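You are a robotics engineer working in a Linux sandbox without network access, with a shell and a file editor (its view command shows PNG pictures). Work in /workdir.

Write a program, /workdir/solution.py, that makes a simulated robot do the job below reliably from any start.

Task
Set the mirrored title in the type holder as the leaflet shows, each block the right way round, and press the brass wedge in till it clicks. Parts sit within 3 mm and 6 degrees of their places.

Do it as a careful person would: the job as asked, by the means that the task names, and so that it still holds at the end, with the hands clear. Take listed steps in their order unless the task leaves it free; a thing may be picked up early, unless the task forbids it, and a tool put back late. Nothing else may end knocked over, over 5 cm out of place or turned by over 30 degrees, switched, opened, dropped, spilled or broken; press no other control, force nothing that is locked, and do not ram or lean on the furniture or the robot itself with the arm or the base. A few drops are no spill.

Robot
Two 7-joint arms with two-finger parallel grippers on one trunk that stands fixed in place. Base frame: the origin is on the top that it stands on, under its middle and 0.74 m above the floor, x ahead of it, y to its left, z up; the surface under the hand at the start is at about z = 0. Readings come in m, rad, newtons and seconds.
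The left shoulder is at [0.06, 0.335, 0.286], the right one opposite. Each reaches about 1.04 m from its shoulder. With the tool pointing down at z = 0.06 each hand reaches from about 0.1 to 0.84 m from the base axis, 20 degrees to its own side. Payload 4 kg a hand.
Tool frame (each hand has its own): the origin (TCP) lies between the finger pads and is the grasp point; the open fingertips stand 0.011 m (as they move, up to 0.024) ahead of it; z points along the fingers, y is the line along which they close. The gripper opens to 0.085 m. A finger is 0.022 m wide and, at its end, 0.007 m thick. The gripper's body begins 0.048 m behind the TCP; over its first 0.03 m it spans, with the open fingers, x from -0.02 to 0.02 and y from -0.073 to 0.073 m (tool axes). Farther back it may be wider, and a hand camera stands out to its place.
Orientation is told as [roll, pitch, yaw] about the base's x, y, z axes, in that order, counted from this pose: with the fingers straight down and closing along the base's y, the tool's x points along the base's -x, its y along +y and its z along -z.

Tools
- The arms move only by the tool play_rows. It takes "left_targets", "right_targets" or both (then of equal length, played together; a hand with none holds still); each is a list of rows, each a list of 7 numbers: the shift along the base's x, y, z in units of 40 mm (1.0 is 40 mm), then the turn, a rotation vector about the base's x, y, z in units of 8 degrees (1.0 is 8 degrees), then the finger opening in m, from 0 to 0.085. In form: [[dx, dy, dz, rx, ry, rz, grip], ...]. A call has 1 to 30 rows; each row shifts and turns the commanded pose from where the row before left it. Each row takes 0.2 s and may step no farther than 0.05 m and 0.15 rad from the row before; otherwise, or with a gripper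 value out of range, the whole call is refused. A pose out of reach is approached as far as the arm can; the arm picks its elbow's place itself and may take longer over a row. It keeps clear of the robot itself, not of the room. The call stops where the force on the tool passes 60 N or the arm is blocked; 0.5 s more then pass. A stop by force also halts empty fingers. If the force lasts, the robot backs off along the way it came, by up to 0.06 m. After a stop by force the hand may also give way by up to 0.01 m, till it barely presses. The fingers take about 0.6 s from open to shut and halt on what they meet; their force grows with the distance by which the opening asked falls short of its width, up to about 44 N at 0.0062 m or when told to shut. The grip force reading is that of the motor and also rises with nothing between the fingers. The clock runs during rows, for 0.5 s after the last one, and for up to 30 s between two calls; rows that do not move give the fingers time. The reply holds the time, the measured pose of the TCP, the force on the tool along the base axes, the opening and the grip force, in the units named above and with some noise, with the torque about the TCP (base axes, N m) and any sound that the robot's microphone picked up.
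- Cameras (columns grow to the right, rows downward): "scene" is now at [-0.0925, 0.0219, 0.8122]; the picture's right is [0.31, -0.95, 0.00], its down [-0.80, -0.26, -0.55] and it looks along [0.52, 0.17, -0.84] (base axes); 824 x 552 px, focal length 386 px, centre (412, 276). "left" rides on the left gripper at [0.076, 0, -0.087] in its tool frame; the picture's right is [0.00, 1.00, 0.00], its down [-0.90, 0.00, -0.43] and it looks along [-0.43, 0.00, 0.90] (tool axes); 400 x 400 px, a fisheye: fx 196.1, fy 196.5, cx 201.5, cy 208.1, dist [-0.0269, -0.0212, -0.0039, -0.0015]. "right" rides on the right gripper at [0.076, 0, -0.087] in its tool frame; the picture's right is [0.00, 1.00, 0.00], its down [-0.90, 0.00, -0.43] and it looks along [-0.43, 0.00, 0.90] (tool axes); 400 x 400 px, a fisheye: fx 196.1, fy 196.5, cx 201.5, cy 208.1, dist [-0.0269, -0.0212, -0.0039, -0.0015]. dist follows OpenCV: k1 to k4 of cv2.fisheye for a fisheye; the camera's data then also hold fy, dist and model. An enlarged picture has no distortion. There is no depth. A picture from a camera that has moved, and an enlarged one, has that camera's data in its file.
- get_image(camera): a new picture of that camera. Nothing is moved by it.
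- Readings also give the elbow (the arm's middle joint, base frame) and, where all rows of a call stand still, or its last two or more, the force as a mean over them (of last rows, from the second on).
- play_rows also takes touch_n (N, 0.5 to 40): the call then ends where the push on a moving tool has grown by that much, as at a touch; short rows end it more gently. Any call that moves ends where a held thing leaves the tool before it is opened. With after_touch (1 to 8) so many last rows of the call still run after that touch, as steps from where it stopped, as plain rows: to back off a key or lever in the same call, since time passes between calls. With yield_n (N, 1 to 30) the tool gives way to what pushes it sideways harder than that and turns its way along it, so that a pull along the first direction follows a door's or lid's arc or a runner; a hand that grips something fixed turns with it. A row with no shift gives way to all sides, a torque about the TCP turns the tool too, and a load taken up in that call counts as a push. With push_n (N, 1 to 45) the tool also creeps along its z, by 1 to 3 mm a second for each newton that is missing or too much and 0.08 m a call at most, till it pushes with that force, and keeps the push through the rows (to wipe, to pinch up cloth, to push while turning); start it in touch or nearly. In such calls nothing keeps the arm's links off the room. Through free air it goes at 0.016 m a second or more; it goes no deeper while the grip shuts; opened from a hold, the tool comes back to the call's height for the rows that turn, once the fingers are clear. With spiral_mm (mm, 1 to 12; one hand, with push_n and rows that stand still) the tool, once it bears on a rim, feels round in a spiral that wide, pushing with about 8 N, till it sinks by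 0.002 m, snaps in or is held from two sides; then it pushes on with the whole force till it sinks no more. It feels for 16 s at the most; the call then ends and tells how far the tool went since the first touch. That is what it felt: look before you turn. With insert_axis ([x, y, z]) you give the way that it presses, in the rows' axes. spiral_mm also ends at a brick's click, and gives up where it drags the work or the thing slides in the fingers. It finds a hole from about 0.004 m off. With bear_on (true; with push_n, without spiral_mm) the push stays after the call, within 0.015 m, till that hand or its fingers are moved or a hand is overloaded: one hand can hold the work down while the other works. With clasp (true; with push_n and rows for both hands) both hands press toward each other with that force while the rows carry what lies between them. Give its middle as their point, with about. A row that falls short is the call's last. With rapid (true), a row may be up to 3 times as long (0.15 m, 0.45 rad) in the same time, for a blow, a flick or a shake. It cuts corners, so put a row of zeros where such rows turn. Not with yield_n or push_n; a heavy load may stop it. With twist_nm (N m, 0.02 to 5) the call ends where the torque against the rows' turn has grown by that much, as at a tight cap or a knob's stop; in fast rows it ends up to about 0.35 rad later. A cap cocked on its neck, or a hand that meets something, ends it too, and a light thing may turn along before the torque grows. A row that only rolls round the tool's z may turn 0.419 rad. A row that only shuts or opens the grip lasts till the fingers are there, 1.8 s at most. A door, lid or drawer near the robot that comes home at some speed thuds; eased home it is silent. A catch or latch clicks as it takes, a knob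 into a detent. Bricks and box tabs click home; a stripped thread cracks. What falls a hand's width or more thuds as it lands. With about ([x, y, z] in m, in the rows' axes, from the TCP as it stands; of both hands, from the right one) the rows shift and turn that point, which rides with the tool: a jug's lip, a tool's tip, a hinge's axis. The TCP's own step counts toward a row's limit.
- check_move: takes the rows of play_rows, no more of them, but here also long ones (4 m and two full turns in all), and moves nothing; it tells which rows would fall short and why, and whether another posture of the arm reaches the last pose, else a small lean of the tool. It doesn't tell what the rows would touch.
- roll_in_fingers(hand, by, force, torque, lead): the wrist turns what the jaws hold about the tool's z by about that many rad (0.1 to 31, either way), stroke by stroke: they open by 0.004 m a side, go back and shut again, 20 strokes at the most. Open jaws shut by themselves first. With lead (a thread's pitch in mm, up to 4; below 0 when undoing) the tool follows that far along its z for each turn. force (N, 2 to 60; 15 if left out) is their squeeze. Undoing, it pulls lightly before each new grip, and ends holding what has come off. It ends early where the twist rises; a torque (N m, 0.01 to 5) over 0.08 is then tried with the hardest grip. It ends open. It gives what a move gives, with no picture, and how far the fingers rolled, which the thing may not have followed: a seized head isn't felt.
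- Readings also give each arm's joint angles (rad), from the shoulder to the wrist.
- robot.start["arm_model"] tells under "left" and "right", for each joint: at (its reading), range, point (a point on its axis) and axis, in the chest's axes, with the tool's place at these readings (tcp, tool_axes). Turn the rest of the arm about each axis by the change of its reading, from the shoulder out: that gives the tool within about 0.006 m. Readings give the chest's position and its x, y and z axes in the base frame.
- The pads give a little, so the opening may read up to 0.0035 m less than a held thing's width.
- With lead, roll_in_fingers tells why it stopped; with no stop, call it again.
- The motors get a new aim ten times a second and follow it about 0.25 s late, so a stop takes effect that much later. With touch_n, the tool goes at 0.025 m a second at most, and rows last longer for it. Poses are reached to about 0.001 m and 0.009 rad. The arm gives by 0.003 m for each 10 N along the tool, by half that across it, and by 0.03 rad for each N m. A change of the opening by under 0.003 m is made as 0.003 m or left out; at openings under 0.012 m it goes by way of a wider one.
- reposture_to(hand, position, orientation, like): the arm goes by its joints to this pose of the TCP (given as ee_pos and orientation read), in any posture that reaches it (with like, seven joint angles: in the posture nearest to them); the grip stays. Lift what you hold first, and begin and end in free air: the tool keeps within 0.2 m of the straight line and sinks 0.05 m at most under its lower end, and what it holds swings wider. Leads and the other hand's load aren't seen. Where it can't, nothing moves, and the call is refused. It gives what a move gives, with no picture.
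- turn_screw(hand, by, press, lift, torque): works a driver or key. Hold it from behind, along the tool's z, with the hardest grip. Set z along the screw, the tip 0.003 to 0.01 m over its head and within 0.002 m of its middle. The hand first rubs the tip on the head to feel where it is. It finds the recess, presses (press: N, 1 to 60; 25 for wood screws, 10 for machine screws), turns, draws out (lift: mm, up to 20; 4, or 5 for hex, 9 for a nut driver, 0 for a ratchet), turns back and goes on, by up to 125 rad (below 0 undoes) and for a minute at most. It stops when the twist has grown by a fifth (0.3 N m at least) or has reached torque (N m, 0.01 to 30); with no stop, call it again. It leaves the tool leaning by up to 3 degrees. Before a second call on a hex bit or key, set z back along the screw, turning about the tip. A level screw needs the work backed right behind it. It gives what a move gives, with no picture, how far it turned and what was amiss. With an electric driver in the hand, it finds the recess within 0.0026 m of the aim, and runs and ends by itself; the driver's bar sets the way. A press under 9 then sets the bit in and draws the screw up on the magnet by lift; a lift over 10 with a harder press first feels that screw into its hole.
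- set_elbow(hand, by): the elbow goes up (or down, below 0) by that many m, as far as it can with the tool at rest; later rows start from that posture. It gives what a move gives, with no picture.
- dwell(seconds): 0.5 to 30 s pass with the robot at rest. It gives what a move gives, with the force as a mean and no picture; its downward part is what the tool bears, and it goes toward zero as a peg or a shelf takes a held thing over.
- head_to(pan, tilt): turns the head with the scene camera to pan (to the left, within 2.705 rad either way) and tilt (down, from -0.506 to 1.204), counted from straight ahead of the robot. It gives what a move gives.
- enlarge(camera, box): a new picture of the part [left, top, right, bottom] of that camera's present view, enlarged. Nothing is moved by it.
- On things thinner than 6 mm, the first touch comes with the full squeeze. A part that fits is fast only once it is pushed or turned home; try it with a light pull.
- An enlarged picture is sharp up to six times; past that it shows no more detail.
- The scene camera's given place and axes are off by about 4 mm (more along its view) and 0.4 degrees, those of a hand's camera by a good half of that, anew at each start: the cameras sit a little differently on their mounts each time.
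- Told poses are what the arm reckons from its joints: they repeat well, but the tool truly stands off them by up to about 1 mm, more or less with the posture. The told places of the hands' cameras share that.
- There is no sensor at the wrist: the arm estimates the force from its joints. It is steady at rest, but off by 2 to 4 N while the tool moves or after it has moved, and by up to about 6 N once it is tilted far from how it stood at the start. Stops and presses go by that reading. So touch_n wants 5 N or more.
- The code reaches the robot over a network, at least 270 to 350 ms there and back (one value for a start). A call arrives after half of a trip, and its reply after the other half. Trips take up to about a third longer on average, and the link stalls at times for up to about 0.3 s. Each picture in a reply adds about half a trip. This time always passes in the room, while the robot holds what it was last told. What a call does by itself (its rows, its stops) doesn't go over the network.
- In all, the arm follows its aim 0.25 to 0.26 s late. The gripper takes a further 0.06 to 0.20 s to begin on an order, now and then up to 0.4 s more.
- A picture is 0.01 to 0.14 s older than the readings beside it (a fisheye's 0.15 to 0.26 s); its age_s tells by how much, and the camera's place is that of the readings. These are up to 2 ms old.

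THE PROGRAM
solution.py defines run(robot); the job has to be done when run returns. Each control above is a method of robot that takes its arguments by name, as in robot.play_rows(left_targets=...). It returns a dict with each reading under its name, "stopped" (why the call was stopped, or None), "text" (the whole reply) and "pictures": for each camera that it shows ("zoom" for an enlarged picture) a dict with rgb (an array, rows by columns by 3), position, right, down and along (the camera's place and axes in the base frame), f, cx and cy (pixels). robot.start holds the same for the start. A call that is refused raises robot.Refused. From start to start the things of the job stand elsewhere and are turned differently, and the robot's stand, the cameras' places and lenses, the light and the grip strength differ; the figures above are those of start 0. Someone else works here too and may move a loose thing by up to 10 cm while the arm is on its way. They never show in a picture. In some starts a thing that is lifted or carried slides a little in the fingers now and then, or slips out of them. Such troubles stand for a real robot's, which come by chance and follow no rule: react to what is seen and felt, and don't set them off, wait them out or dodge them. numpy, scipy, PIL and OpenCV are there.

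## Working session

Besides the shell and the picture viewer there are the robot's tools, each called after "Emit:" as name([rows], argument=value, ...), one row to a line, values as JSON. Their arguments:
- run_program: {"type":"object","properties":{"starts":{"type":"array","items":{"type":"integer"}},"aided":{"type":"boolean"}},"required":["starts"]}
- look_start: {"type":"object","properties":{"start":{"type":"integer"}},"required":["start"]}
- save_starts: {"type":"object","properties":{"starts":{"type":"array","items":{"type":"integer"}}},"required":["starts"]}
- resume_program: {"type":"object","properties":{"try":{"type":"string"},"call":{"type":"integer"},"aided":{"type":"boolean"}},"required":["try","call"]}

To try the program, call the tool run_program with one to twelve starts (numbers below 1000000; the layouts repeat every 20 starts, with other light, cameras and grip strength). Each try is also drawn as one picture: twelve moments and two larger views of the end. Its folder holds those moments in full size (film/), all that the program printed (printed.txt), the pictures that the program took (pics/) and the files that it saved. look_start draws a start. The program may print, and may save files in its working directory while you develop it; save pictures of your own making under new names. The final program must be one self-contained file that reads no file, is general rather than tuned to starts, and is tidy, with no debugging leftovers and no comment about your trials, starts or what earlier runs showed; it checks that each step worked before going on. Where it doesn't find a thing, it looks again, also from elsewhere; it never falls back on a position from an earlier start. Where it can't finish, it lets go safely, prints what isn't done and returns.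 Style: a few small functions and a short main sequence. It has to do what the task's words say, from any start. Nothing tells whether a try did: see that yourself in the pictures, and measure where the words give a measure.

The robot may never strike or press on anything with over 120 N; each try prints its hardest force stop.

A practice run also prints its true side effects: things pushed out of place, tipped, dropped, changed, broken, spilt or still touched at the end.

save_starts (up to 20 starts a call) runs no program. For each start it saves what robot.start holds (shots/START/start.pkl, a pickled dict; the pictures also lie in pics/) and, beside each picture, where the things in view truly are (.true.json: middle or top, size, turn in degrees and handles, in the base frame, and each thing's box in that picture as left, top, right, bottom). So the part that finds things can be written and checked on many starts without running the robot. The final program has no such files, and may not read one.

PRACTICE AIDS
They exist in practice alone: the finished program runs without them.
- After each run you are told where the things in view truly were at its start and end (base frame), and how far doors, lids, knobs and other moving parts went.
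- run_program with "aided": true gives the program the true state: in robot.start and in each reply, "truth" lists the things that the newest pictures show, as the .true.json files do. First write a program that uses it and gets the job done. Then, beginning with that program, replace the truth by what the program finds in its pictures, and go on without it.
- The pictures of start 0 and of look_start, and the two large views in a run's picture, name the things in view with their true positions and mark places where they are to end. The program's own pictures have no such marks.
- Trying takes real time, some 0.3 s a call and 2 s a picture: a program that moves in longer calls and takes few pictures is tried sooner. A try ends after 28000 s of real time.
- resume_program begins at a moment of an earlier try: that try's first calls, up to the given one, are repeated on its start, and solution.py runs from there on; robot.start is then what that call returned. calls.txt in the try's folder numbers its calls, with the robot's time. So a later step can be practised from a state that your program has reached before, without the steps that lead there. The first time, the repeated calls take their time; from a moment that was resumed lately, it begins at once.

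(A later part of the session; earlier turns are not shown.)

```bash
cd /workdir && ls && wc -l src/*.py src_v1/*.py keep_v1.py && cat build.sh dev.sh && cat src/a_model.py
```

```text
base.py
build.sh
dbg.py
dev.sh
explore2.py
glyph0.py
glyph1.py
keep_v1.py
lib.py
meas.py
meas2.py
pics
runs
sheet.py
shots
solution.py
src
src_v1
start0
t1.py
t10.py
t2.py
t3.py
t4.py
t5.py
t6.py
t7.py
t8.py
t9.py
t_col.py
topple_data.py
util.py
v
   143 src/a_model.py
   339 src/b_see.py
   204 src/c_arm.py
    52 src/d_plan.py
   267 src/e_job.py
    40 src/z_dev.py
   108 src_v1/a_model.py
   282 src_v1/b_see.py
   204 src_v1/c_arm.py
    52 src_v1/d_plan.py
   267 src_v1/e_job.py
    40 src_v1/z_dev.py
   913 keep_v1.py
  2911 total
#!/bin/bash
cd /workdir; cat src/[a-e]_*.py > lib.py
#!/bin/bash
cd /workdir; ./build.sh; cat lib.py src/z_dev.py > solution.py; python -c "import solution"
"""Set the mirrored title in the type holder and lock it with the brass wedge.

Lengths are in mm and angles in degrees; poses are 4 x 4 matrices. A part's frame has its origin
in the middle of its foot, x along its width and y toward the top of its letter. The holder's frame
lies on the bench under its middle, x along the rows toward the wedge, y toward the leaflet.
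"""
from collections import namedtuple
from functools import lru_cache, partial
from itertools import islice, product

import cv2
import numpy as np
from numpy.linalg import inv, norm
from scipy import ndimage
from scipy.spatial.transform import Rotation

# ---------------------------------------------------------------- the things of the job

Part = namedtuple("Part", "name pose")


def arc(x, y, rx, ry, first, last):
    angles = np.radians(np.linspace(first, last, 30))
    return list(zip(x + rx * np.cos(angles), y + ry * np.sin(angles)))


# The middle lines of the raised, mirrored letters.
STROKES = {
    "Y": [[(-7.7, 10.9), (0, -1.1), (7.7, 10.9)], [(0, -1.1), (0, -10.9)]],
    "B": [[(7.2, .65), *arc(.3, 5.8, 6.05, 5.1, 270, 90), (7.2, 10.9), (7.2, -10.9),
           *arc(-.7, -5.1, 6.5, 5.8, 270, 90), (7.2, .65)]],
    "A": [[(-8.7, -10.9), (0, 10.9), (8.7, -10.9)], [(-6, -4.6), (6, -4.6)]],
    "heart": [[(0, -3.1), *arc(3.55, 2.85, 1.6, 1.6, -45, 150), (0, 0),
               *arc(-3.55, 2.85, 1.6, 1.6, 30, 225), (0, -3.1)]],
    "L": [[(5.2, 10.9), (5.2, -10.9), (-5.2, -10.9)]],
    "R": [[(6.7, -.9), *arc(-.2, 5, 5.8, 5.9, 270, 90), (6.7, 10.9), (6.7, -10.9)], [(.6, -.9), (-6.7, -10.9)]],
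    "I": [[(0, 10.9), (0, -10.9)]],
    "G": [[*arc(0, 0, 8.2, 10.9, 132, -172), (-1.4, -1.5)]],
}
WIDTHS = {"Y": 23, "B": 22, "A": 25, "heart": 17, "L": 18, "R": 21, "I": 12, "G": 24}
SIZE = {**{name: (width, 30, 23) for name, width in WIDTHS.items()},
        "wedge": (84, 11.4, 21)}
EITHER_WAY = ("I", "wedge")        # these look the same after half a turn
BODY, STROKE = 20, 4.2             # height of a block under its letter, width of a stroke
FLOOR, RAIL = 8, 18                # heights of the holder's channels and rails
LEFT_WALL, WEDGE_AT = -52.7, 46.1  # along the holder's x
BOARD = 6                          # height of the board's felt
LEAFLET_AT = 175                   # the bench is free up to here along the holder's y

# The title as the leaflet shows it from above: the rows' y, and their blocks from left to right.
TITLE = ((27.45, ("Y", "B", "A", "B")), (-27.45, ("heart", "L", "R", "I", "G")))


class Trouble(Exception):
    """A step did not work out."""


# ---------------------------------------------------------------- geometry

def pose(x=0., y=0., z=0., yaw=0., pitch=0., roll=0.):
    result = np.eye(4)
    result[:3, :3] = Rotation.from_euler("xyz", [roll, pitch, yaw], degrees=True).as_matrix()
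    result[:3, 3] = x, y, z
    return result


def apply(frame, points):
    return np.asarray(points) @ frame[:3, :3].T + frame[:3, 3]


def yaw_of(frame):
    return np.degrees(np.arctan2(frame[1, 0], frame[0, 0]))


def turn_between(a, b):
    """The rotation vector, in base axes, that takes pose a to pose b."""
    return Rotation.from_matrix(b[:3, :3] @ a[:3, :3].T).as_rotvec(degrees=True)


def distance(a, b):
    return norm(a[:3, 3] - b[:3, 3])


def raised(frame, by):
    return pose(z=by) @ frame


def blend(a, b, share):
    """The pose that lies this share of the way from a to b."""
    result = a + share * (b - a)
    result[:3, :3] = Rotation.from_rotvec(share * turn_between(a, b), degrees=True).as_matrix() @ a[:3, :3]
    return result


def upright(frame):
    """A pose with its lean taken out."""
    yaw = np.arctan2(frame[1, 0] - frame[0, 1], frame[0, 0] + frame[1, 1])
    return pose(*frame[:3, 3], np.degrees(yaw))


def unit(vectors):
    return vectors / norm(vectors, axis=-1, keepdims=True)


# The ways in which a part can rest, upright first.
FACES = pose(), pose(roll=90), pose(roll=-90), pose(pitch=90), pose(pitch=-90), pose(roll=180)


def middle(part):
    return part.pose @ pose(z=SIZE[part.name][2] / 2)


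def around(name, centre):
    """A part with its middle at a pose."""
    return Part(name, centre @ pose(z=-SIZE[name][2] / 2))


def resting(name, spot, face):
    return around(name, raised(spot, abs(face[2, :3]) @ SIZE[name] / 2) @ face)


def corners(part):
    return apply(middle(part), np.array([*product((-.5, .5), repeat=3)]) * SIZE[part.name])


def apart(a, b):
    return distance(middle(a), middle(b))


def gaps(centre, size, points):
    """How far points lie from a box."""
    return norm(np.maximum(abs(apply(inv(centre), points)) - np.array(size) / 2, 0), axis=-1)


def slots():
    """The places of the blocks and of the wedge in the holder's frame, in the leaflet's order."""
    for y, row in TITLE:
        x = LEFT_WALL
        for name in row:
            yield Part(name, pose(x + WIDTHS[name] / 2, y, FLOOR))
            x += WIDTHS[name]
    yield Part("wedge", pose(WEDGE_AT, 0, FLOOR, 90))
```

```bash
cd /workdir && cat src/b_see.py
```

```text
# ---------------------------------------------------------------- seeing

# Colour contrasts, as weights of log red, green and blue.
LIGHT, INK, WOOD, BRASS = np.float32([[1 / 3] * 3, [1, -2, 1], [1, 0, -1], [0, 1, -1]])
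WIDE = 12, 8, 6, 4, 2, 1, .8       # narrowing reaches of the search for the holder's edges


def camera_pose(picture):
    result = np.eye(4)
    result[:3, :3] = np.transpose([picture["right"], picture["down"], picture["along"]])
    result[:3, 3] = 1000 * np.asarray(picture["position"])
    return result


class View:
    """A picture without distortion; fix corrects the told pose of its camera."""

    def __init__(self, picture, fix=np.eye(4)):
        self.pose = camera_pose(picture) @ fix
        self.focal, self.centre = picture["f"], np.array([picture["cx"], picture["cy"]])
        self.rgb = cv2.GaussianBlur(np.float32(picture["rgb"]), (0, 0), .7)

    def eye(self, frame):
        return (inv(frame) @ self.pose)[:3, 3]

    def pixels(self, frame, points):
        seen = apply(inv(self.pose) @ frame, points)
        return self.centre + self.focal * seen[..., :2] / np.maximum(seen[..., 2:], 1)

    def shows(self, pixels):
        return ((pixels > 2) & (pixels < np.array(self.rgb.shape[1::-1]) - 3)).all(-1)

    def colours(self, pixels):
        return cv2.remap(self.rgb, np.float32(pixels), None, cv2.INTER_LINEAR, borderMode=cv2.BORDER_REPLICATE)

    def contrast(self, frame, points, weights):
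        """A colour contrast at rows of points; 0 outside the picture."""
        pixels = self.pixels(frame, points)
        return self.shows(pixels) * (np.log(self.colours(pixels) + 8) @ weights)

    def flat(self, plane, half, step=1):
        """The log colours on a square of a plane (rows along its y), and which of them are in the picture."""
        x, y = np.meshgrid(*[np.arange(-half, half + step / 2, step / 2)] * 2)
        pixels = self.pixels(plane, np.dstack([x, y, 0 * x]))
        colours = cv2.GaussianBlur(self.colours(pixels), (3, 3), 0)[::2, ::2]
        return np.log(colours + 8), self.shows(pixels)[::2, ::2]


@lru_cache(None)
def letter_mask(name, grown=0.):
    """A letter's face on a square of 40 mm, 10 pixels to the mm."""
    canvas = np.ones((401, 401), np.uint8)
    cv2.polylines(canvas, [np.int32(np.round(200 + 10 * np.array(line))) for line in STROKES[name]], False, 0)
    return cv2.distanceTransform(canvas, cv2.DIST_L2, 0) <= 10 * (STROKE / 2 + grown)


@lru_cache(None)
def letter_outline(name):
    """Points round a letter and their outward normals."""
    contours = cv2.findContours(np.uint8(letter_mask(name)), cv2.RETR_LIST, cv2.CHAIN_APPROX_NONE)[0]
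    x, y = np.vstack([contour[::10, 0] for contour in contours]).T
    slope_y, slope_x = np.gradient(cv2.GaussianBlur(np.float32(letter_mask(name)), (0, 0), 3))
    normals = -np.c_[slope_x[y, x], slope_y[y, x]]
    return (np.c_[x, y] - 200) / 10, unit(normals)


@lru_cache(None)
def hull(name):
    """Points on the edges of a part's body, the edges' directions, and the normals of the two faces at each."""
    width, length, height = SIZE[name]
    side = [(4, 0), (length / 2, 6.4), (length / 2, height)] if name == "wedge" else [(length / 2, 0), (length / 2, BODY)]
    ring = np.array([(0, y, z) for y, z in side] + [(0, -y, z) for y, z in side[::-1]])
    runs, x = np.roll(ring, -1, axis=0) - ring, np.array([1, 0, 0])
    normals = unit(np.cross(runs, x))
    lines = [(ring[i] - width / 2 * x, width * x, normals[i - 1], normals[i]) for i in range(len(ring))]
    lines += [(ring[i] + width / 2 * end, runs[i], end, normals[i]) for i in range(len(ring)) for end in (-x, x)]
    return np.stack([(start + share * run, unit(run), *faces) for start, run, *faces in lines
                     for share in np.linspace(.1, .9, int(4 + norm(run) / 2.5))], axis=1)


def rectangle(half_x, half_y, corner):
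    """Points round a rectangle and their outward normals."""
    xs, ys = (np.linspace(corner - half, half - corner, 30) for half in (half_x, half_y))
    samples = [(x, side * half_y, 0, side) for side in (-1, 1) for x in xs]
    samples += [(side * half_x, y, side, 0) for side in (-1, 1) for y in ys]
    return np.hsplit(np.array(samples), 2)


# The edges of a model are those that show from eye, a point in the model's frame. Each sample of one
# holds a point, the edge's direction, a direction across it, and a contrast that falls that way.

def level_edges(points, normals, z, contrast):
    outward = np.c_[normals, 0 * normals[:, 0]]
    return np.stack([np.c_[points, z + outward[:, 2]], np.cross(outward, [0, 0, 1]), outward, 0 * outward + contrast], 1)


def facing(points, normals, eye):
    return ((eye[:2] - points) * normals).sum(1)


def body_edges(name, eye):
    """A body's outline, and the creases round the face that is most in view."""
    points, along, *faces = hull(name)
    shown = np.array([(unit(eye - points) * normals).sum(1) for normals in faces])
    creased = (shown.min(0) > .15) & (shown.max(0) > shown.max() - .2) & ((faces[0] * faces[1]).sum(1) < .5)
    contrast = np.where(creased[:, None], LIGHT, BRASS + LIGHT / 2 if name == "wedge" else WOOD)
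    outward = np.where((shown[0] < shown[1])[:, None], *faces)
    return np.stack([points, along, outward, contrast], 1)[creased | (shown.prod(0) < 0)]


def face_edges(name, eye):
    """The edges of a block's letter, or of the wedge's top."""
    height = SIZE[name][2]
    if name == "wedge":
        samples = body_edges(name, eye)
        return samples[samples[:, 0, 2] == height]
    outline = letter_outline(name)
    return level_edges(*outline, np.where(facing(*outline, eye) > 0, BODY, height), INK)


def part_edges(name, eye):
    if name == "wedge" or unit(eye)[2] < .6:
        return body_edges(name, eye)
    return np.vstack([body_edges(name, eye), face_edges(name, eye)])


def held_edges(name, eye):
    """A part's edges without the ends of a block, which the pads cover."""
    samples = part_edges(name, eye)
    return samples[abs(samples[:, 0, 1]) < 14.5]


def middle_rail_edges(first, last, eye):
    points = np.array([(x, y) for x in np.arange(first, last, 2) for y in (-10.5, 10.5)])
    normals = np.sign(points) * [0, 1]
    return level_edges(points, normals, RAIL, LIGHT)[facing(points, normals, eye) > -.4 * eye[2]]


def holder_edges(eye):
    """The outline of the holder's plate and the upper edges of its rails' bevels."""
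    plate, (rim, outward) = rectangle(79.8, 57.8, 6), rectangle(54.4, 44.45, 4)
    overhang = facing(*plate, eye)
    return np.vstack([level_edges(*plate, 6.9, -LIGHT)[(overhang < 0) & (overhang * abs(plate[1][:, 1]) > -.35 * eye[2])],
                      level_edges(rim, -outward, RAIL, LIGHT)[facing(rim, -outward, eye) > -.4 * eye[2]],
                      middle_rail_edges(-50, 37, eye)])


def trace_edges(view, edges, frame, reach):
    """Look for each edge sample within reach of where frame puts it.

    Returns the samples, their normals in the picture, the pixels found, and which of them are real edges.
    """
    points, direction, outward, contrast = edges(view.eye(frame)).transpose(1, 0, 2)
    at = view.pixels(frame, points)
    along = unit(view.pixels(frame, points + .1 * direction) - at)
    across = along[:, ::-1] * [1, -1]
    across *= np.sign(((view.pixels(frame, points + .1 * outward) - at) * across).sum(1, keepdims=True))
    span = np.ceil(max(2, reach * view.focal / distance(frame, view.pose))) + 1
    steps = np.arange(-span, span + .1, .25)
    lines = at[:, None] + steps[:, None] * across[:, None]
    profile = np.mean([view.colours(lines + shift * along[:, None]) for shift in (-2, -1, 0, 1, 2)], axis=0)
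    before, after = profile[:, :-8], profile[:, 8:]
    fall = (np.log((before + 8) / (after + 8)) * contrast[:, None]).sum(2)
    best = (np.maximum(fall, 0) * norm(before - after, axis=2)).argmax(1)
    real = (fall[np.arange(len(best)), best] > .07) & (best > 0) & (best < fall.shape[1] - 1) & view.shows(at)
    return points, across, at + steps[best + 4, None] * across, real


def support(view, edges, frame):
    """The share of the model's edges that the picture shows where frame puts them."""
    points, across, found, real = trace_edges(view, edges, frame, .8)
    slack = max(1, .35 * view.focal / distance(frame, view.pose))
    return np.mean(real & (abs(((view.pixels(frame, points) - found) * across).sum(1)) < slack))


def fit(views, edges, frames, spread, reaches):
    """The parameters, about 0 within spread, for which frames(parameters) lays the edges on the views."""
    spread = np.array(spread, float)
    values = np.zeros(len(spread))
    for reach in reaches:
        traces = [trace_edges(view, edges, frame, reach) for view, frame in zip(views, frames(values))]

        def misses(trial):
            return np.concatenate([((view.pixels(frame, points) - found) * across).sum(1)[real] for view, frame,
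                                   (points, across, found, real) in zip(views, frames(trial * spread), traces)])

        scaled = values / spread
        slopes = np.transpose([(misses(scaled + step) - misses(scaled)) / .01 for step in .01 * np.eye(len(spread))])
        for _ in range(8):
            miss = misses(scaled)
            typical = max(.4, reach / 2, 1.5 * np.median(abs(miss))) if len(miss) else 1
            weighted = slopes.T / (1 + (miss / typical) ** 2) / (3 * typical) ** 2
            scaled -= np.linalg.solve(weighted @ slopes + np.eye(len(spread)), weighted @ miss + scaled)
        values = scaled * spread
    return values


def refine(views, part, spread, model=part_edges):
    """The support for a part fitted to views, and that part. Spread: x, y, z, yaw, pitch and roll about its middle."""
    edges, pivot = partial(model, part.name), upright(middle(part))

    def frames(values):
        return [pivot @ pose(*values) @ inv(pivot) @ part.pose] * len(views)

    wide = part.name == "wedge" and model is part_edges or len(views) > 1
    fitted = frames(fit(views, edges, frames, spread, (12, 8, 4) * wide + (2.5, 1.5, 1, .6)))[0]
    return np.mean([support(view, edges, fitted) for view in views]), Part(part.name, fitted)


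def turned(image, yaw):
    middle = (len(image) - 1) / 2
    return cv2.warpAffine(image, cv2.getRotationMatrix2D((middle, middle), -yaw, 1), image.shape)


def likeliest_first(guesses):
    return [guess for _, guess in sorted(guesses, key=lambda pair: -pair[0])]


@lru_cache(None)
def template(name, yaw):
    """Rewards colour on a letter, or on the wedge, and punishes it close around; 1 pixel to the mm."""
    if name == "wedge":
        x, y = abs(np.mgrid[-55:56, -55:56][::-1])
        core, rest = (x < 41) & (y < 6), (x < 53) & (y < 18) & ((x > 46) | (y > 12))
        return turned(np.float32(core / core.sum() - rest / rest.sum()), yaw)
    x, y = abs(np.mgrid[-200:201, -200:201][::-1]) / 10
    core, rest = letter_mask(name, -.7), (x < WIDTHS[name] / 2) & (y < 15) & ~letter_mask(name, 1.5)
    kernel = cv2.blur(np.float32(100 * (core / core.sum() - 1.5 * rest / rest.sum())), (10, 10))
    return turned(kernel, yaw)[::10, ::10].copy()


def spot_parts(view, plane, half):
    """Rough guesses at the parts that the patches of ink or brass over a square of a plane belong to."""
    for names, height, contrast, level, reach in ((WIDTHS, 21, INK, .24, 8), (["wedge"], 11, BRASS, .6, 30)):
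        colours, shown = view.flat(plane @ pose(z=height), half + 45)
        colour = np.float32(shown * np.clip(1.2 * (colours @ contrast / level - 1) + .5, 0, 1))
        _, _, stats, middles = cv2.connectedComponentsWithStats(np.uint8(colour > .5))
        for area, middle in zip(stats[1:, cv2.CC_STAT_AREA], middles[1:]):
            if area < 40 or max(abs(middle - half - 45)) > half:
                continue
            guesses = []
            for name in names:
                patch = cv2.getRectSubPix(colour, (len(template(name, 0)) + 2 * reach,) * 2, tuple(middle))
                for yaws in [range(0, 180, 5)] if name in EITHER_WAY else [range(0, 180, 10), range(180, 360, 10)]:
                    scores = np.array([cv2.matchTemplate(patch, template(name, yaw), cv2.TM_CCORR) for yaw in yaws])
                    turn, row, column = np.unravel_index(scores.argmax(), scores.shape)
                    x, y = middle + (column, row) - reach - half - 45
                    guesses.append((scores.max(), Part(name, plane @ pose(x, y, 0, yaws[turn]))))
            yield from likeliest_first(guess for guess in guesses if guess[0] > .35)[:3]


def find_parts(view, plane, half, expected=()):
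    """The upright parts on a square of a plane whose edges bear them out."""
    fits = [refine([view], guess, (4, 4, 4, 8, .5, .5)) for guess in (*spot_parts(view, plane, half), *expected)]
    found = []
    for part in likeliest_first(fit for fit in fits if fit[0] > .7):
        if all(apart(part, other) > 10 for other in found):
            found.append(part)
    return found


def spot_lumps(views, name, place, known):
    """The middles of the lumps round a place that have a part's colour in all views and are not known parts."""
    points = np.mgrid[-78:79:2, -78:79:2, 2:70:2].transpose(1, 2, 3, 0) + [*place[:2, 3], 0]
    weights, level = (BRASS, .7) if name == "wedge" else (WOOD, .5)
    solid = np.all([view.contrast(np.eye(4), points.reshape(len(points), -1, 3), weights) > level for view in views], 0)
    solid = solid.reshape(points.shape[:3])
    for part in known:
        solid &= gaps(middle(part), SIZE[part.name], points) > 3
    labels, count = ndimage.label(ndimage.binary_opening(solid, np.ones((4, 4, 5))))
    lumps = [points[labels == label] for label in range(1, count + 1)]
    return likeliest_first((len(lump), pose(*lump.mean(0))) for lump in lumps if len(lump) > 300)[:3]


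def inked(views, part):
    """From -1 to 1, how well the views bear out ink where a block's letter should show."""
    points = np.array([(*point, BODY + 2) for line in STROKES.get(part.name, ()) for point in line])
    shares = [np.mean(view.contrast(part.pose, [points * [.9, .9, 1]], INK) > .2)
              for view in views if len(points) and view.eye(part.pose)[2] > BODY]
    return 2 * np.mean(shares) - 1 if shares else 0


def find_stray(views, name, place, known):
    """A part of this name that rests in any way near a place, or None."""
    for lump in spot_lumps(views, name, place, known):
        guesses = [around(name, lump @ pose(yaw=yaw) @ face) for yaw in range(0, 360, 24) for face in FACES]
        fits = [refine(views, guess, (5, 5, 8, 15, 12, 12)) for guess in guesses]
        parts = likeliest_first((score + .2 * inked(views, part), part) for score, part in fits if score > .55)
        if parts:
            return parts[0]
    return None


def spot_holders(view):
    """Rough poses of dark, even plates of the holder's size on the bench, the likeliest first; either end may be +x."""
    plane, half, step = pose(350, 100), 450, 3
    colours, shown = view.flat(raised(plane, 12), half, step)
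    light = colours @ LIGHT
    x, y = abs(np.mgrid[-120:121:step, -120:121:step][::-1])
    plate, margin = (x < 79) & (y < 57), (x < 96) & (y < 74) & ((x > 83) | (y > 61))
    kernels = (turned(np.float32(margin / margin.sum() - plate / plate.sum()), yaw) for yaw in range(0, 180, 3))
    scores = np.array([cv2.filter2D(light, -1, kernel - kernel.mean()) for kernel in kernels])
    best = scores.max(0) * cv2.erode(np.uint8(shown), np.ones((41, 41)))
    guesses = []
    for row, column in np.argwhere((best > .2) & (best == cv2.dilate(best, np.ones((21, 21))))):
        guess = plane @ pose(step * column - half, step * row - half, 0, 3 * scores[:, row, column].argmax())
        unevenness = np.std(view.flat(raised(guess, 12), 45, step)[0] @ LIGHT)
        guesses.append((best[row, column] - 2 * unevenness, guess))
    return likeliest_first(guesses)[:3]


def fit_holder(view, guess):
    """The holder's pose near a rough guess, or None."""
    holder = guess @ pose(*fit([view], holder_edges, lambda values: [guess @ pose(*values)], (10, 10, 8, 3, .3, .3), WIDE))
    ends = [holder, holder @ pose(yaw=180)]
    joined = [support(view, lambda eye: middle_rail_edges(-52, -41, eye), end) for end in ends]
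    holder = ends[np.argmax(joined)]
    return holder if max(joined) > min(joined) + .25 and support(view, holder_edges, holder) > .45 else None


def calibrate(views, holder, spread):
    """The holder's pose, free within spread, and the correction of a camera's mount that fit its views of it."""
    def frames(values):
        return [view.pose @ inv(view.pose @ pose(*values[6:])) @ holder @ pose(*values[:6]) for view in views]

    values = fit(views, holder_edges, frames, (*spread, 5, 5, 8, .4, .4, .4), WIDE)
    if np.mean([support(view, holder_edges, frame) for view, frame in zip(views, frames(values))]) < .45:
        raise Trouble("the holder does not show clearly")
    return holder @ pose(*values[:6]), pose(*values[6:])


def blank_spots(view, plane, half, radius):
    """Places on a square of a plane with nothing but even colour round them, the nearest to its middle first."""
    colours, shown = view.flat(plane, half, 2)
    disc = cv2.getStructuringElement(cv2.MORPH_ELLIPSE, (radius + 1, radius + 1))
    steps = cv2.morphologyEx(cv2.blur(colours, (2, 2)), cv2.MORPH_GRADIENT, np.ones((3, 3))).max(2)
    blank = cv2.erode(np.uint8(shown & (steps < .1)), disc, borderValue=0)
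    return [plane @ pose(x, y) for y, x in sorted(10 * np.argwhere(blank[::5, ::5]) - half, key=norm)]
```

```bash
cd /workdir && cat src/c_arm.py src/d_plan.py
```

```text
# ---------------------------------------------------------------- the robot
# A hand's frame has its origin between the fingertips, z back along the fingers, y along their
# closing; its camera is on the -x side.

TCP = pose(z=24)
WRIST = pose(z=333.5)
REACH = 255, 715                   # least and greatest distance from shoulder to wrist
TRAVEL = 53                        # fingertip height at which a held part clears all others
PARKED = {"left": (75, 280), "right": (30, 480)}    # bearing from the shoulder, and height


def above(hand, height=TRAVEL):
    """A pose raised to at least this height."""
    return raised(hand, max(0, height - hand[2, 3]))


Load = namedtuple("Load", "width taken_at")


class Camera:
    def __init__(self, robot, name, picture, carrier=lambda: np.eye(4)):
        self.robot, self.name, self.lens, self.carrier = robot, name, picture, carrier
        self.mount = inv(carrier()) @ camera_pose(picture)
        self.fix = np.eye(4)

    def look(self, frame, half):
        """An enlarged view of what lies within half of a frame's origin."""
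        eye = self.carrier() @ self.mount
        seen = (inv(eye) @ frame)[:3, 3]
        off_axis = max(norm(seen[:2]), 1e-6)
        spread = np.arctan2(off_axis, seen[2]) if "dist" in self.lens else off_axis / max(seen[2], 1)
        middle = [self.lens["cx"], self.lens["cy"]] + self.lens["f"] * spread * seen[:2] / off_axis
        size, margin = self.lens["rgb"].shape[1::-1], self.lens["f"] * half / norm(seen)
        low, high = np.clip([middle - margin, middle + margin], 0, size)
        if min(high - low) < 10:
            raise Trouble(f"the {self.name} camera cannot see the place")
        reply = self.robot.enlarge(camera=self.name, box=[int(value) for value in (*low, *high)])
        return View({**reply["pictures"]["zoom"], "position": eye[:3, 3] / 1000}, self.fix)


class Arm:
    def __init__(self, robot, side):
        self.robot, self.side = robot, side
        self.shoulder = np.array([60, 330 if side == "left" else -330, 286])
        self.note(robot.start)
        self.aim, self.opening = self.hand, 85
        self.parked, self.load = False, None
        self.camera = Camera(robot, side, robot.start["pictures"][side], lambda: self.hand)

    def note(self, reply):
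        roll, pitch, yaw = np.degrees(reply[f"{self.side}_orientation"])
        self.hand = pose(*1000 * np.array(reply[f"{self.side}_ee_pos"]), yaw, pitch, roll) @ inv(TCP)
        self.gap = 1000 * reply[f"{self.side}_opening"]

    def to_wrist(self, hand):
        return (hand @ WRIST)[:3, 3] - self.shoulder

    def bearing(self, hand):
        x, y, _ = self.to_wrist(hand)
        return np.degrees(np.arctan2(y, x))

    def twist(self, hand):
        """The hand's turn against the arm, 0 to 360; the last joint cannot pass through 0."""
        return (yaw_of(upright(hand)) - self.bearing(hand)) % 360

    def reaches(self, hand):
        return REACH[0] < norm(self.to_wrist(hand)) < REACH[1] and 25 < self.twist(hand) < 335

    def path(self, start, goal, step=30, turn=7.5):
        """Poses on a straight way, bent round the shoulder where it would come too near."""
        spin = self.twist(goal) + self.bearing(goal) - self.twist(start) - self.bearing(start)
        leans = np.array([turn_between(upright(end), end) for end in (start, goal)])
        swing = abs(self.bearing(goal) - self.bearing(start))
        count = max(1, distance(start, goal) / step, (max(abs(spin), 2 * swing) + norm(leans[1] - leans[0])) / turn)
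        poses = []
        for share in np.linspace(0, 1, int(np.ceil(count)) + 1)[1:]:
            hand = pose(yaw=yaw_of(upright(start)) + share * spin)
            hand[:3, :3] = Rotation.from_rotvec([1 - share, share] @ leans, degrees=True).as_matrix() @ hand[:3, :3]
            hand[:3, 3] = (1 - share) * start[:3, 3] + share * goal[:3, 3]
            wrist = self.to_wrist(hand)
            nearest = np.sqrt(max(0, (REACH[0] - 5) ** 2 - wrist[2] ** 2))
            hand[:2, 3] += wrist[:2] * max(0, nearest / norm(wrist[:2]) - 1)
            poses.append(hand)
        return poses

    def rows(self, poses):
        tcps = [hand @ TCP for hand in [self.aim] + poses]
        return [[*map(float, (b - a)[:3, 3] / 40), *map(float, turn_between(a, b) / 8), self.opening / 1000]
                for a, b in zip(tcps, tcps[1:])]

    def can_pass(self, *goals):
        """Whether the robot finds the way through these poses in reach and clear of itself."""
        poses = []
        for start, goal in zip((self.aim,) + goals, goals):
            poses += self.path(start, goal, 200, 60)
        return "fall short" not in self.robot.check_move(**{f"{self.side}_targets": self.rows(poses)})["text"]

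    def play(self, poses, **options):
        """Go through poses and return the reply; the commanded pose is kept track of in aim."""
        self.parked = False
        for first in range(0, len(poses), 30):
            piece = poses[first:first + 30]
            reply = self.robot.play_rows(**{f"{self.side}_targets": self.rows(piece)}, **options)
            self.note(reply)
            if reply["stopped"] or distance(self.hand, piece[-1]) > 5:
                self.aim = self.hand
                break
            self.aim = piece[-1]
        return reply

    def move(self, *goals):
        """Go through free air and come to rest."""
        for _ in range(3):
            poses = [hand for start, goal in zip((self.aim,) + goals, goals) for hand in self.path(start, goal)]
            stopped = self.play(poses + 2 * poses[-1:])["stopped"]
            if stopped:
                raise Trouble(stopped)
            if distance(self.hand, goals[-1]) < 2:
                self.aim = blend(self.aim, self.hand, .3)
                return
            print("   again", np.round((self.hand - goals[-1])[:3, 3], 1))
            self.aim, goals = self.hand, goals[-1:]
        raise Trouble(f"the {self.side} hand does not get there")

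    def travel(self, goal):
        """Rise clear of the parts, then go to a pose."""
        self.move(above(self.aim), goal)

    def feel(self, goal, force=6, step=2):
        """Go straight toward a pose till the hand meets something; returns the reply."""
        start = self.aim
        reply = self.play(self.path(start, goal, step), touch_n=force)
        way = (goal - start)[:3, 3]
        if reply["stopped"]:
            self.aim = blend(start, goal, (self.hand - start)[:3, 3] @ way / (way @ way))
        return reply

    def set_opening(self, opening):
        self.opening = opening
        self.play([self.aim] * 4)

    def slide(self, by):
        goal = pose(*by) @ self.aim
        self.play(self.path(self.aim, goal, 1) + [goal])

    def holds(self):
        return self.load is not None and abs(self.gap - self.load.width + 1) < 3

    def release(self):
        self.set_opening(self.load.width + 7)
        self.load = None
        self.move(above(self.aim))

    def put_down(self, hand):
        """Carry the load to above a pose, lower it till it stands and let go."""
        self.travel(above(hand))
        self.feel(raised(hand, -8), step=3)
        self.release()

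    def let_go(self):
        """Put a load back where it was taken, and rise clear of the parts."""
        self.move(above(self.aim))
        if self.holds():
            self.put_down(self.load.taken_at)
        self.load = None

    def lookout(self, place, height=140):
        """The upright pose in reach that is nearest to above a place, with the camera on the far side."""
        hand = pose(*place[:2, 3], height)
        radius = np.clip(norm(self.to_wrist(hand)[:2]), 270, 660)
        return pose(*self.shoulder[:2], height, self.bearing(hand)) @ pose(radius, yaw=180)

    def measure_holder(self, rough):
        """The holder's pose from three views, which also show how the camera sits; None if it is out of reach."""
        self.opening = 85
        hands = [self.lookout(rough, 95) @ pose(yaw=yaw) for yaw in (0, 80, -80)]
        if not self.can_pass(*hands):
            return None
        views = []
        for hand in hands:
            self.travel(hand)
            views.append(self.camera.look(raised(rough, 12), 95))
        holder, self.camera.fix = calibrate(views, rough, (8, 8, .3, 2, .1, .1))
        print(self.side, np.round(holder[:3, 3], 1), round(yaw_of(holder), 2), np.round(self.camera.fix[:3, 3], 1))
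        return holder

    def park(self):
        """Take the hand out of the other's way and out of the head's view, with the elbow up."""
        bearing, height = PARKED[self.side]
        goal = pose(*self.shoulder[:2], height, bearing) @ pose(x=290, yaw=180)
        if not self.parked:
            self.travel(goal)
        self.parked = True

    def straighten(self):
        """Park by the joints, from any posture."""
        bearing, height = PARKED[self.side]
        goal = pose(*self.shoulder[:2], height, bearing) @ pose(x=290, yaw=180) @ TCP
        like = np.radians([bearing if self.side == "right" else -bearing, 0, 0, 95, 0, 85, 0])
        self.note(self.robot.reposture_to(hand=self.side, position=list(goal[:3, 3] / 1000),
                                          orientation=[0, 0, np.radians(yaw_of(goal))], like=list(like)))
        self.aim, self.parked = self.hand, True


# ---------------------------------------------------------------- choosing grips
# A grip is the pose of the hand in the frame of the part that it holds.

Move = namedtuple("Move", "arm part grip target")
GRIP_HEIGHT = 12.5                 # of the fingertips over a part's foot, so that they stay above the rails


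def setting_grips(name):
    """Upright grips on a block's ends that leave the side toward its left neighbour free."""
    return [pose(max(0, 12 - SIZE[name][0] / 2), 0, GRIP_HEIGHT, yaw) for yaw in (180, 0)]


def shifting_grips(name):
    yaws = (180, 0) if name == "wedge" else (180, 0, 90, 270)
    return [pose(0, 0, GRIP_HEIGHT, yaw, lean) for lean in (0, -12, 12, -24, 24, -32, 32) for yaw in yaws]


def ways_round(part):
    return [part, Part(part.name, part.pose @ pose(yaw=180))] if part.name in EITHER_WAY else [part]


def span(name, grip):
    """A part's size along the closing of the fingers."""
    return abs(grip[:3, 1]) @ SIZE[name]


def hand_points(opening):
    """Points on the fingers, the gripper's body and its camera."""
    fingers = product(np.arange(-11, 12, 2), (opening / 2, opening / 2 + 3.5, opening / 2 + 7), (0, 4, 8, 14, 22))
    body = product((-20, 0, 20), (opening / 2 + 25,), (35, 72))
    camera = product((-105, -80, -55), (0, 25, 45), (85,))
    points = np.array([*fingers, *body, *camera])
    return np.vstack([points, points * [1, -1, 1]])


def gap_to(part, points):
    half = np.array(SIZE[part.name]) / 2
    return norm(np.maximum(abs(apply(inv(part.pose), points) - [0, 0, half[2]]) - half, 0), axis=1).min()


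def safe_opening(name, grip, hand, others, holder):
    """The opening that leaves the most room to the part and to the things around it, or None if it is too tight."""
    near = [part for part in (*others, Part("holder", holder)) if distance(part.pose, hand) < 200]
    rooms = {}
    for extra in (14, 11, 8, 5):
        points = apply(hand, hand_points(span(name, grip) + extra))
        _, y, z = apply(inv(holder), points).T
        rooms[extra] = min(extra / 2, min(LEAFLET_AT + .7 * z - y), *(gap_to(part, points) for part in near))
    extra = max(rooms, key=rooms.get)
    return span(name, grip) + extra if rooms[extra] > 1.3 else None
```

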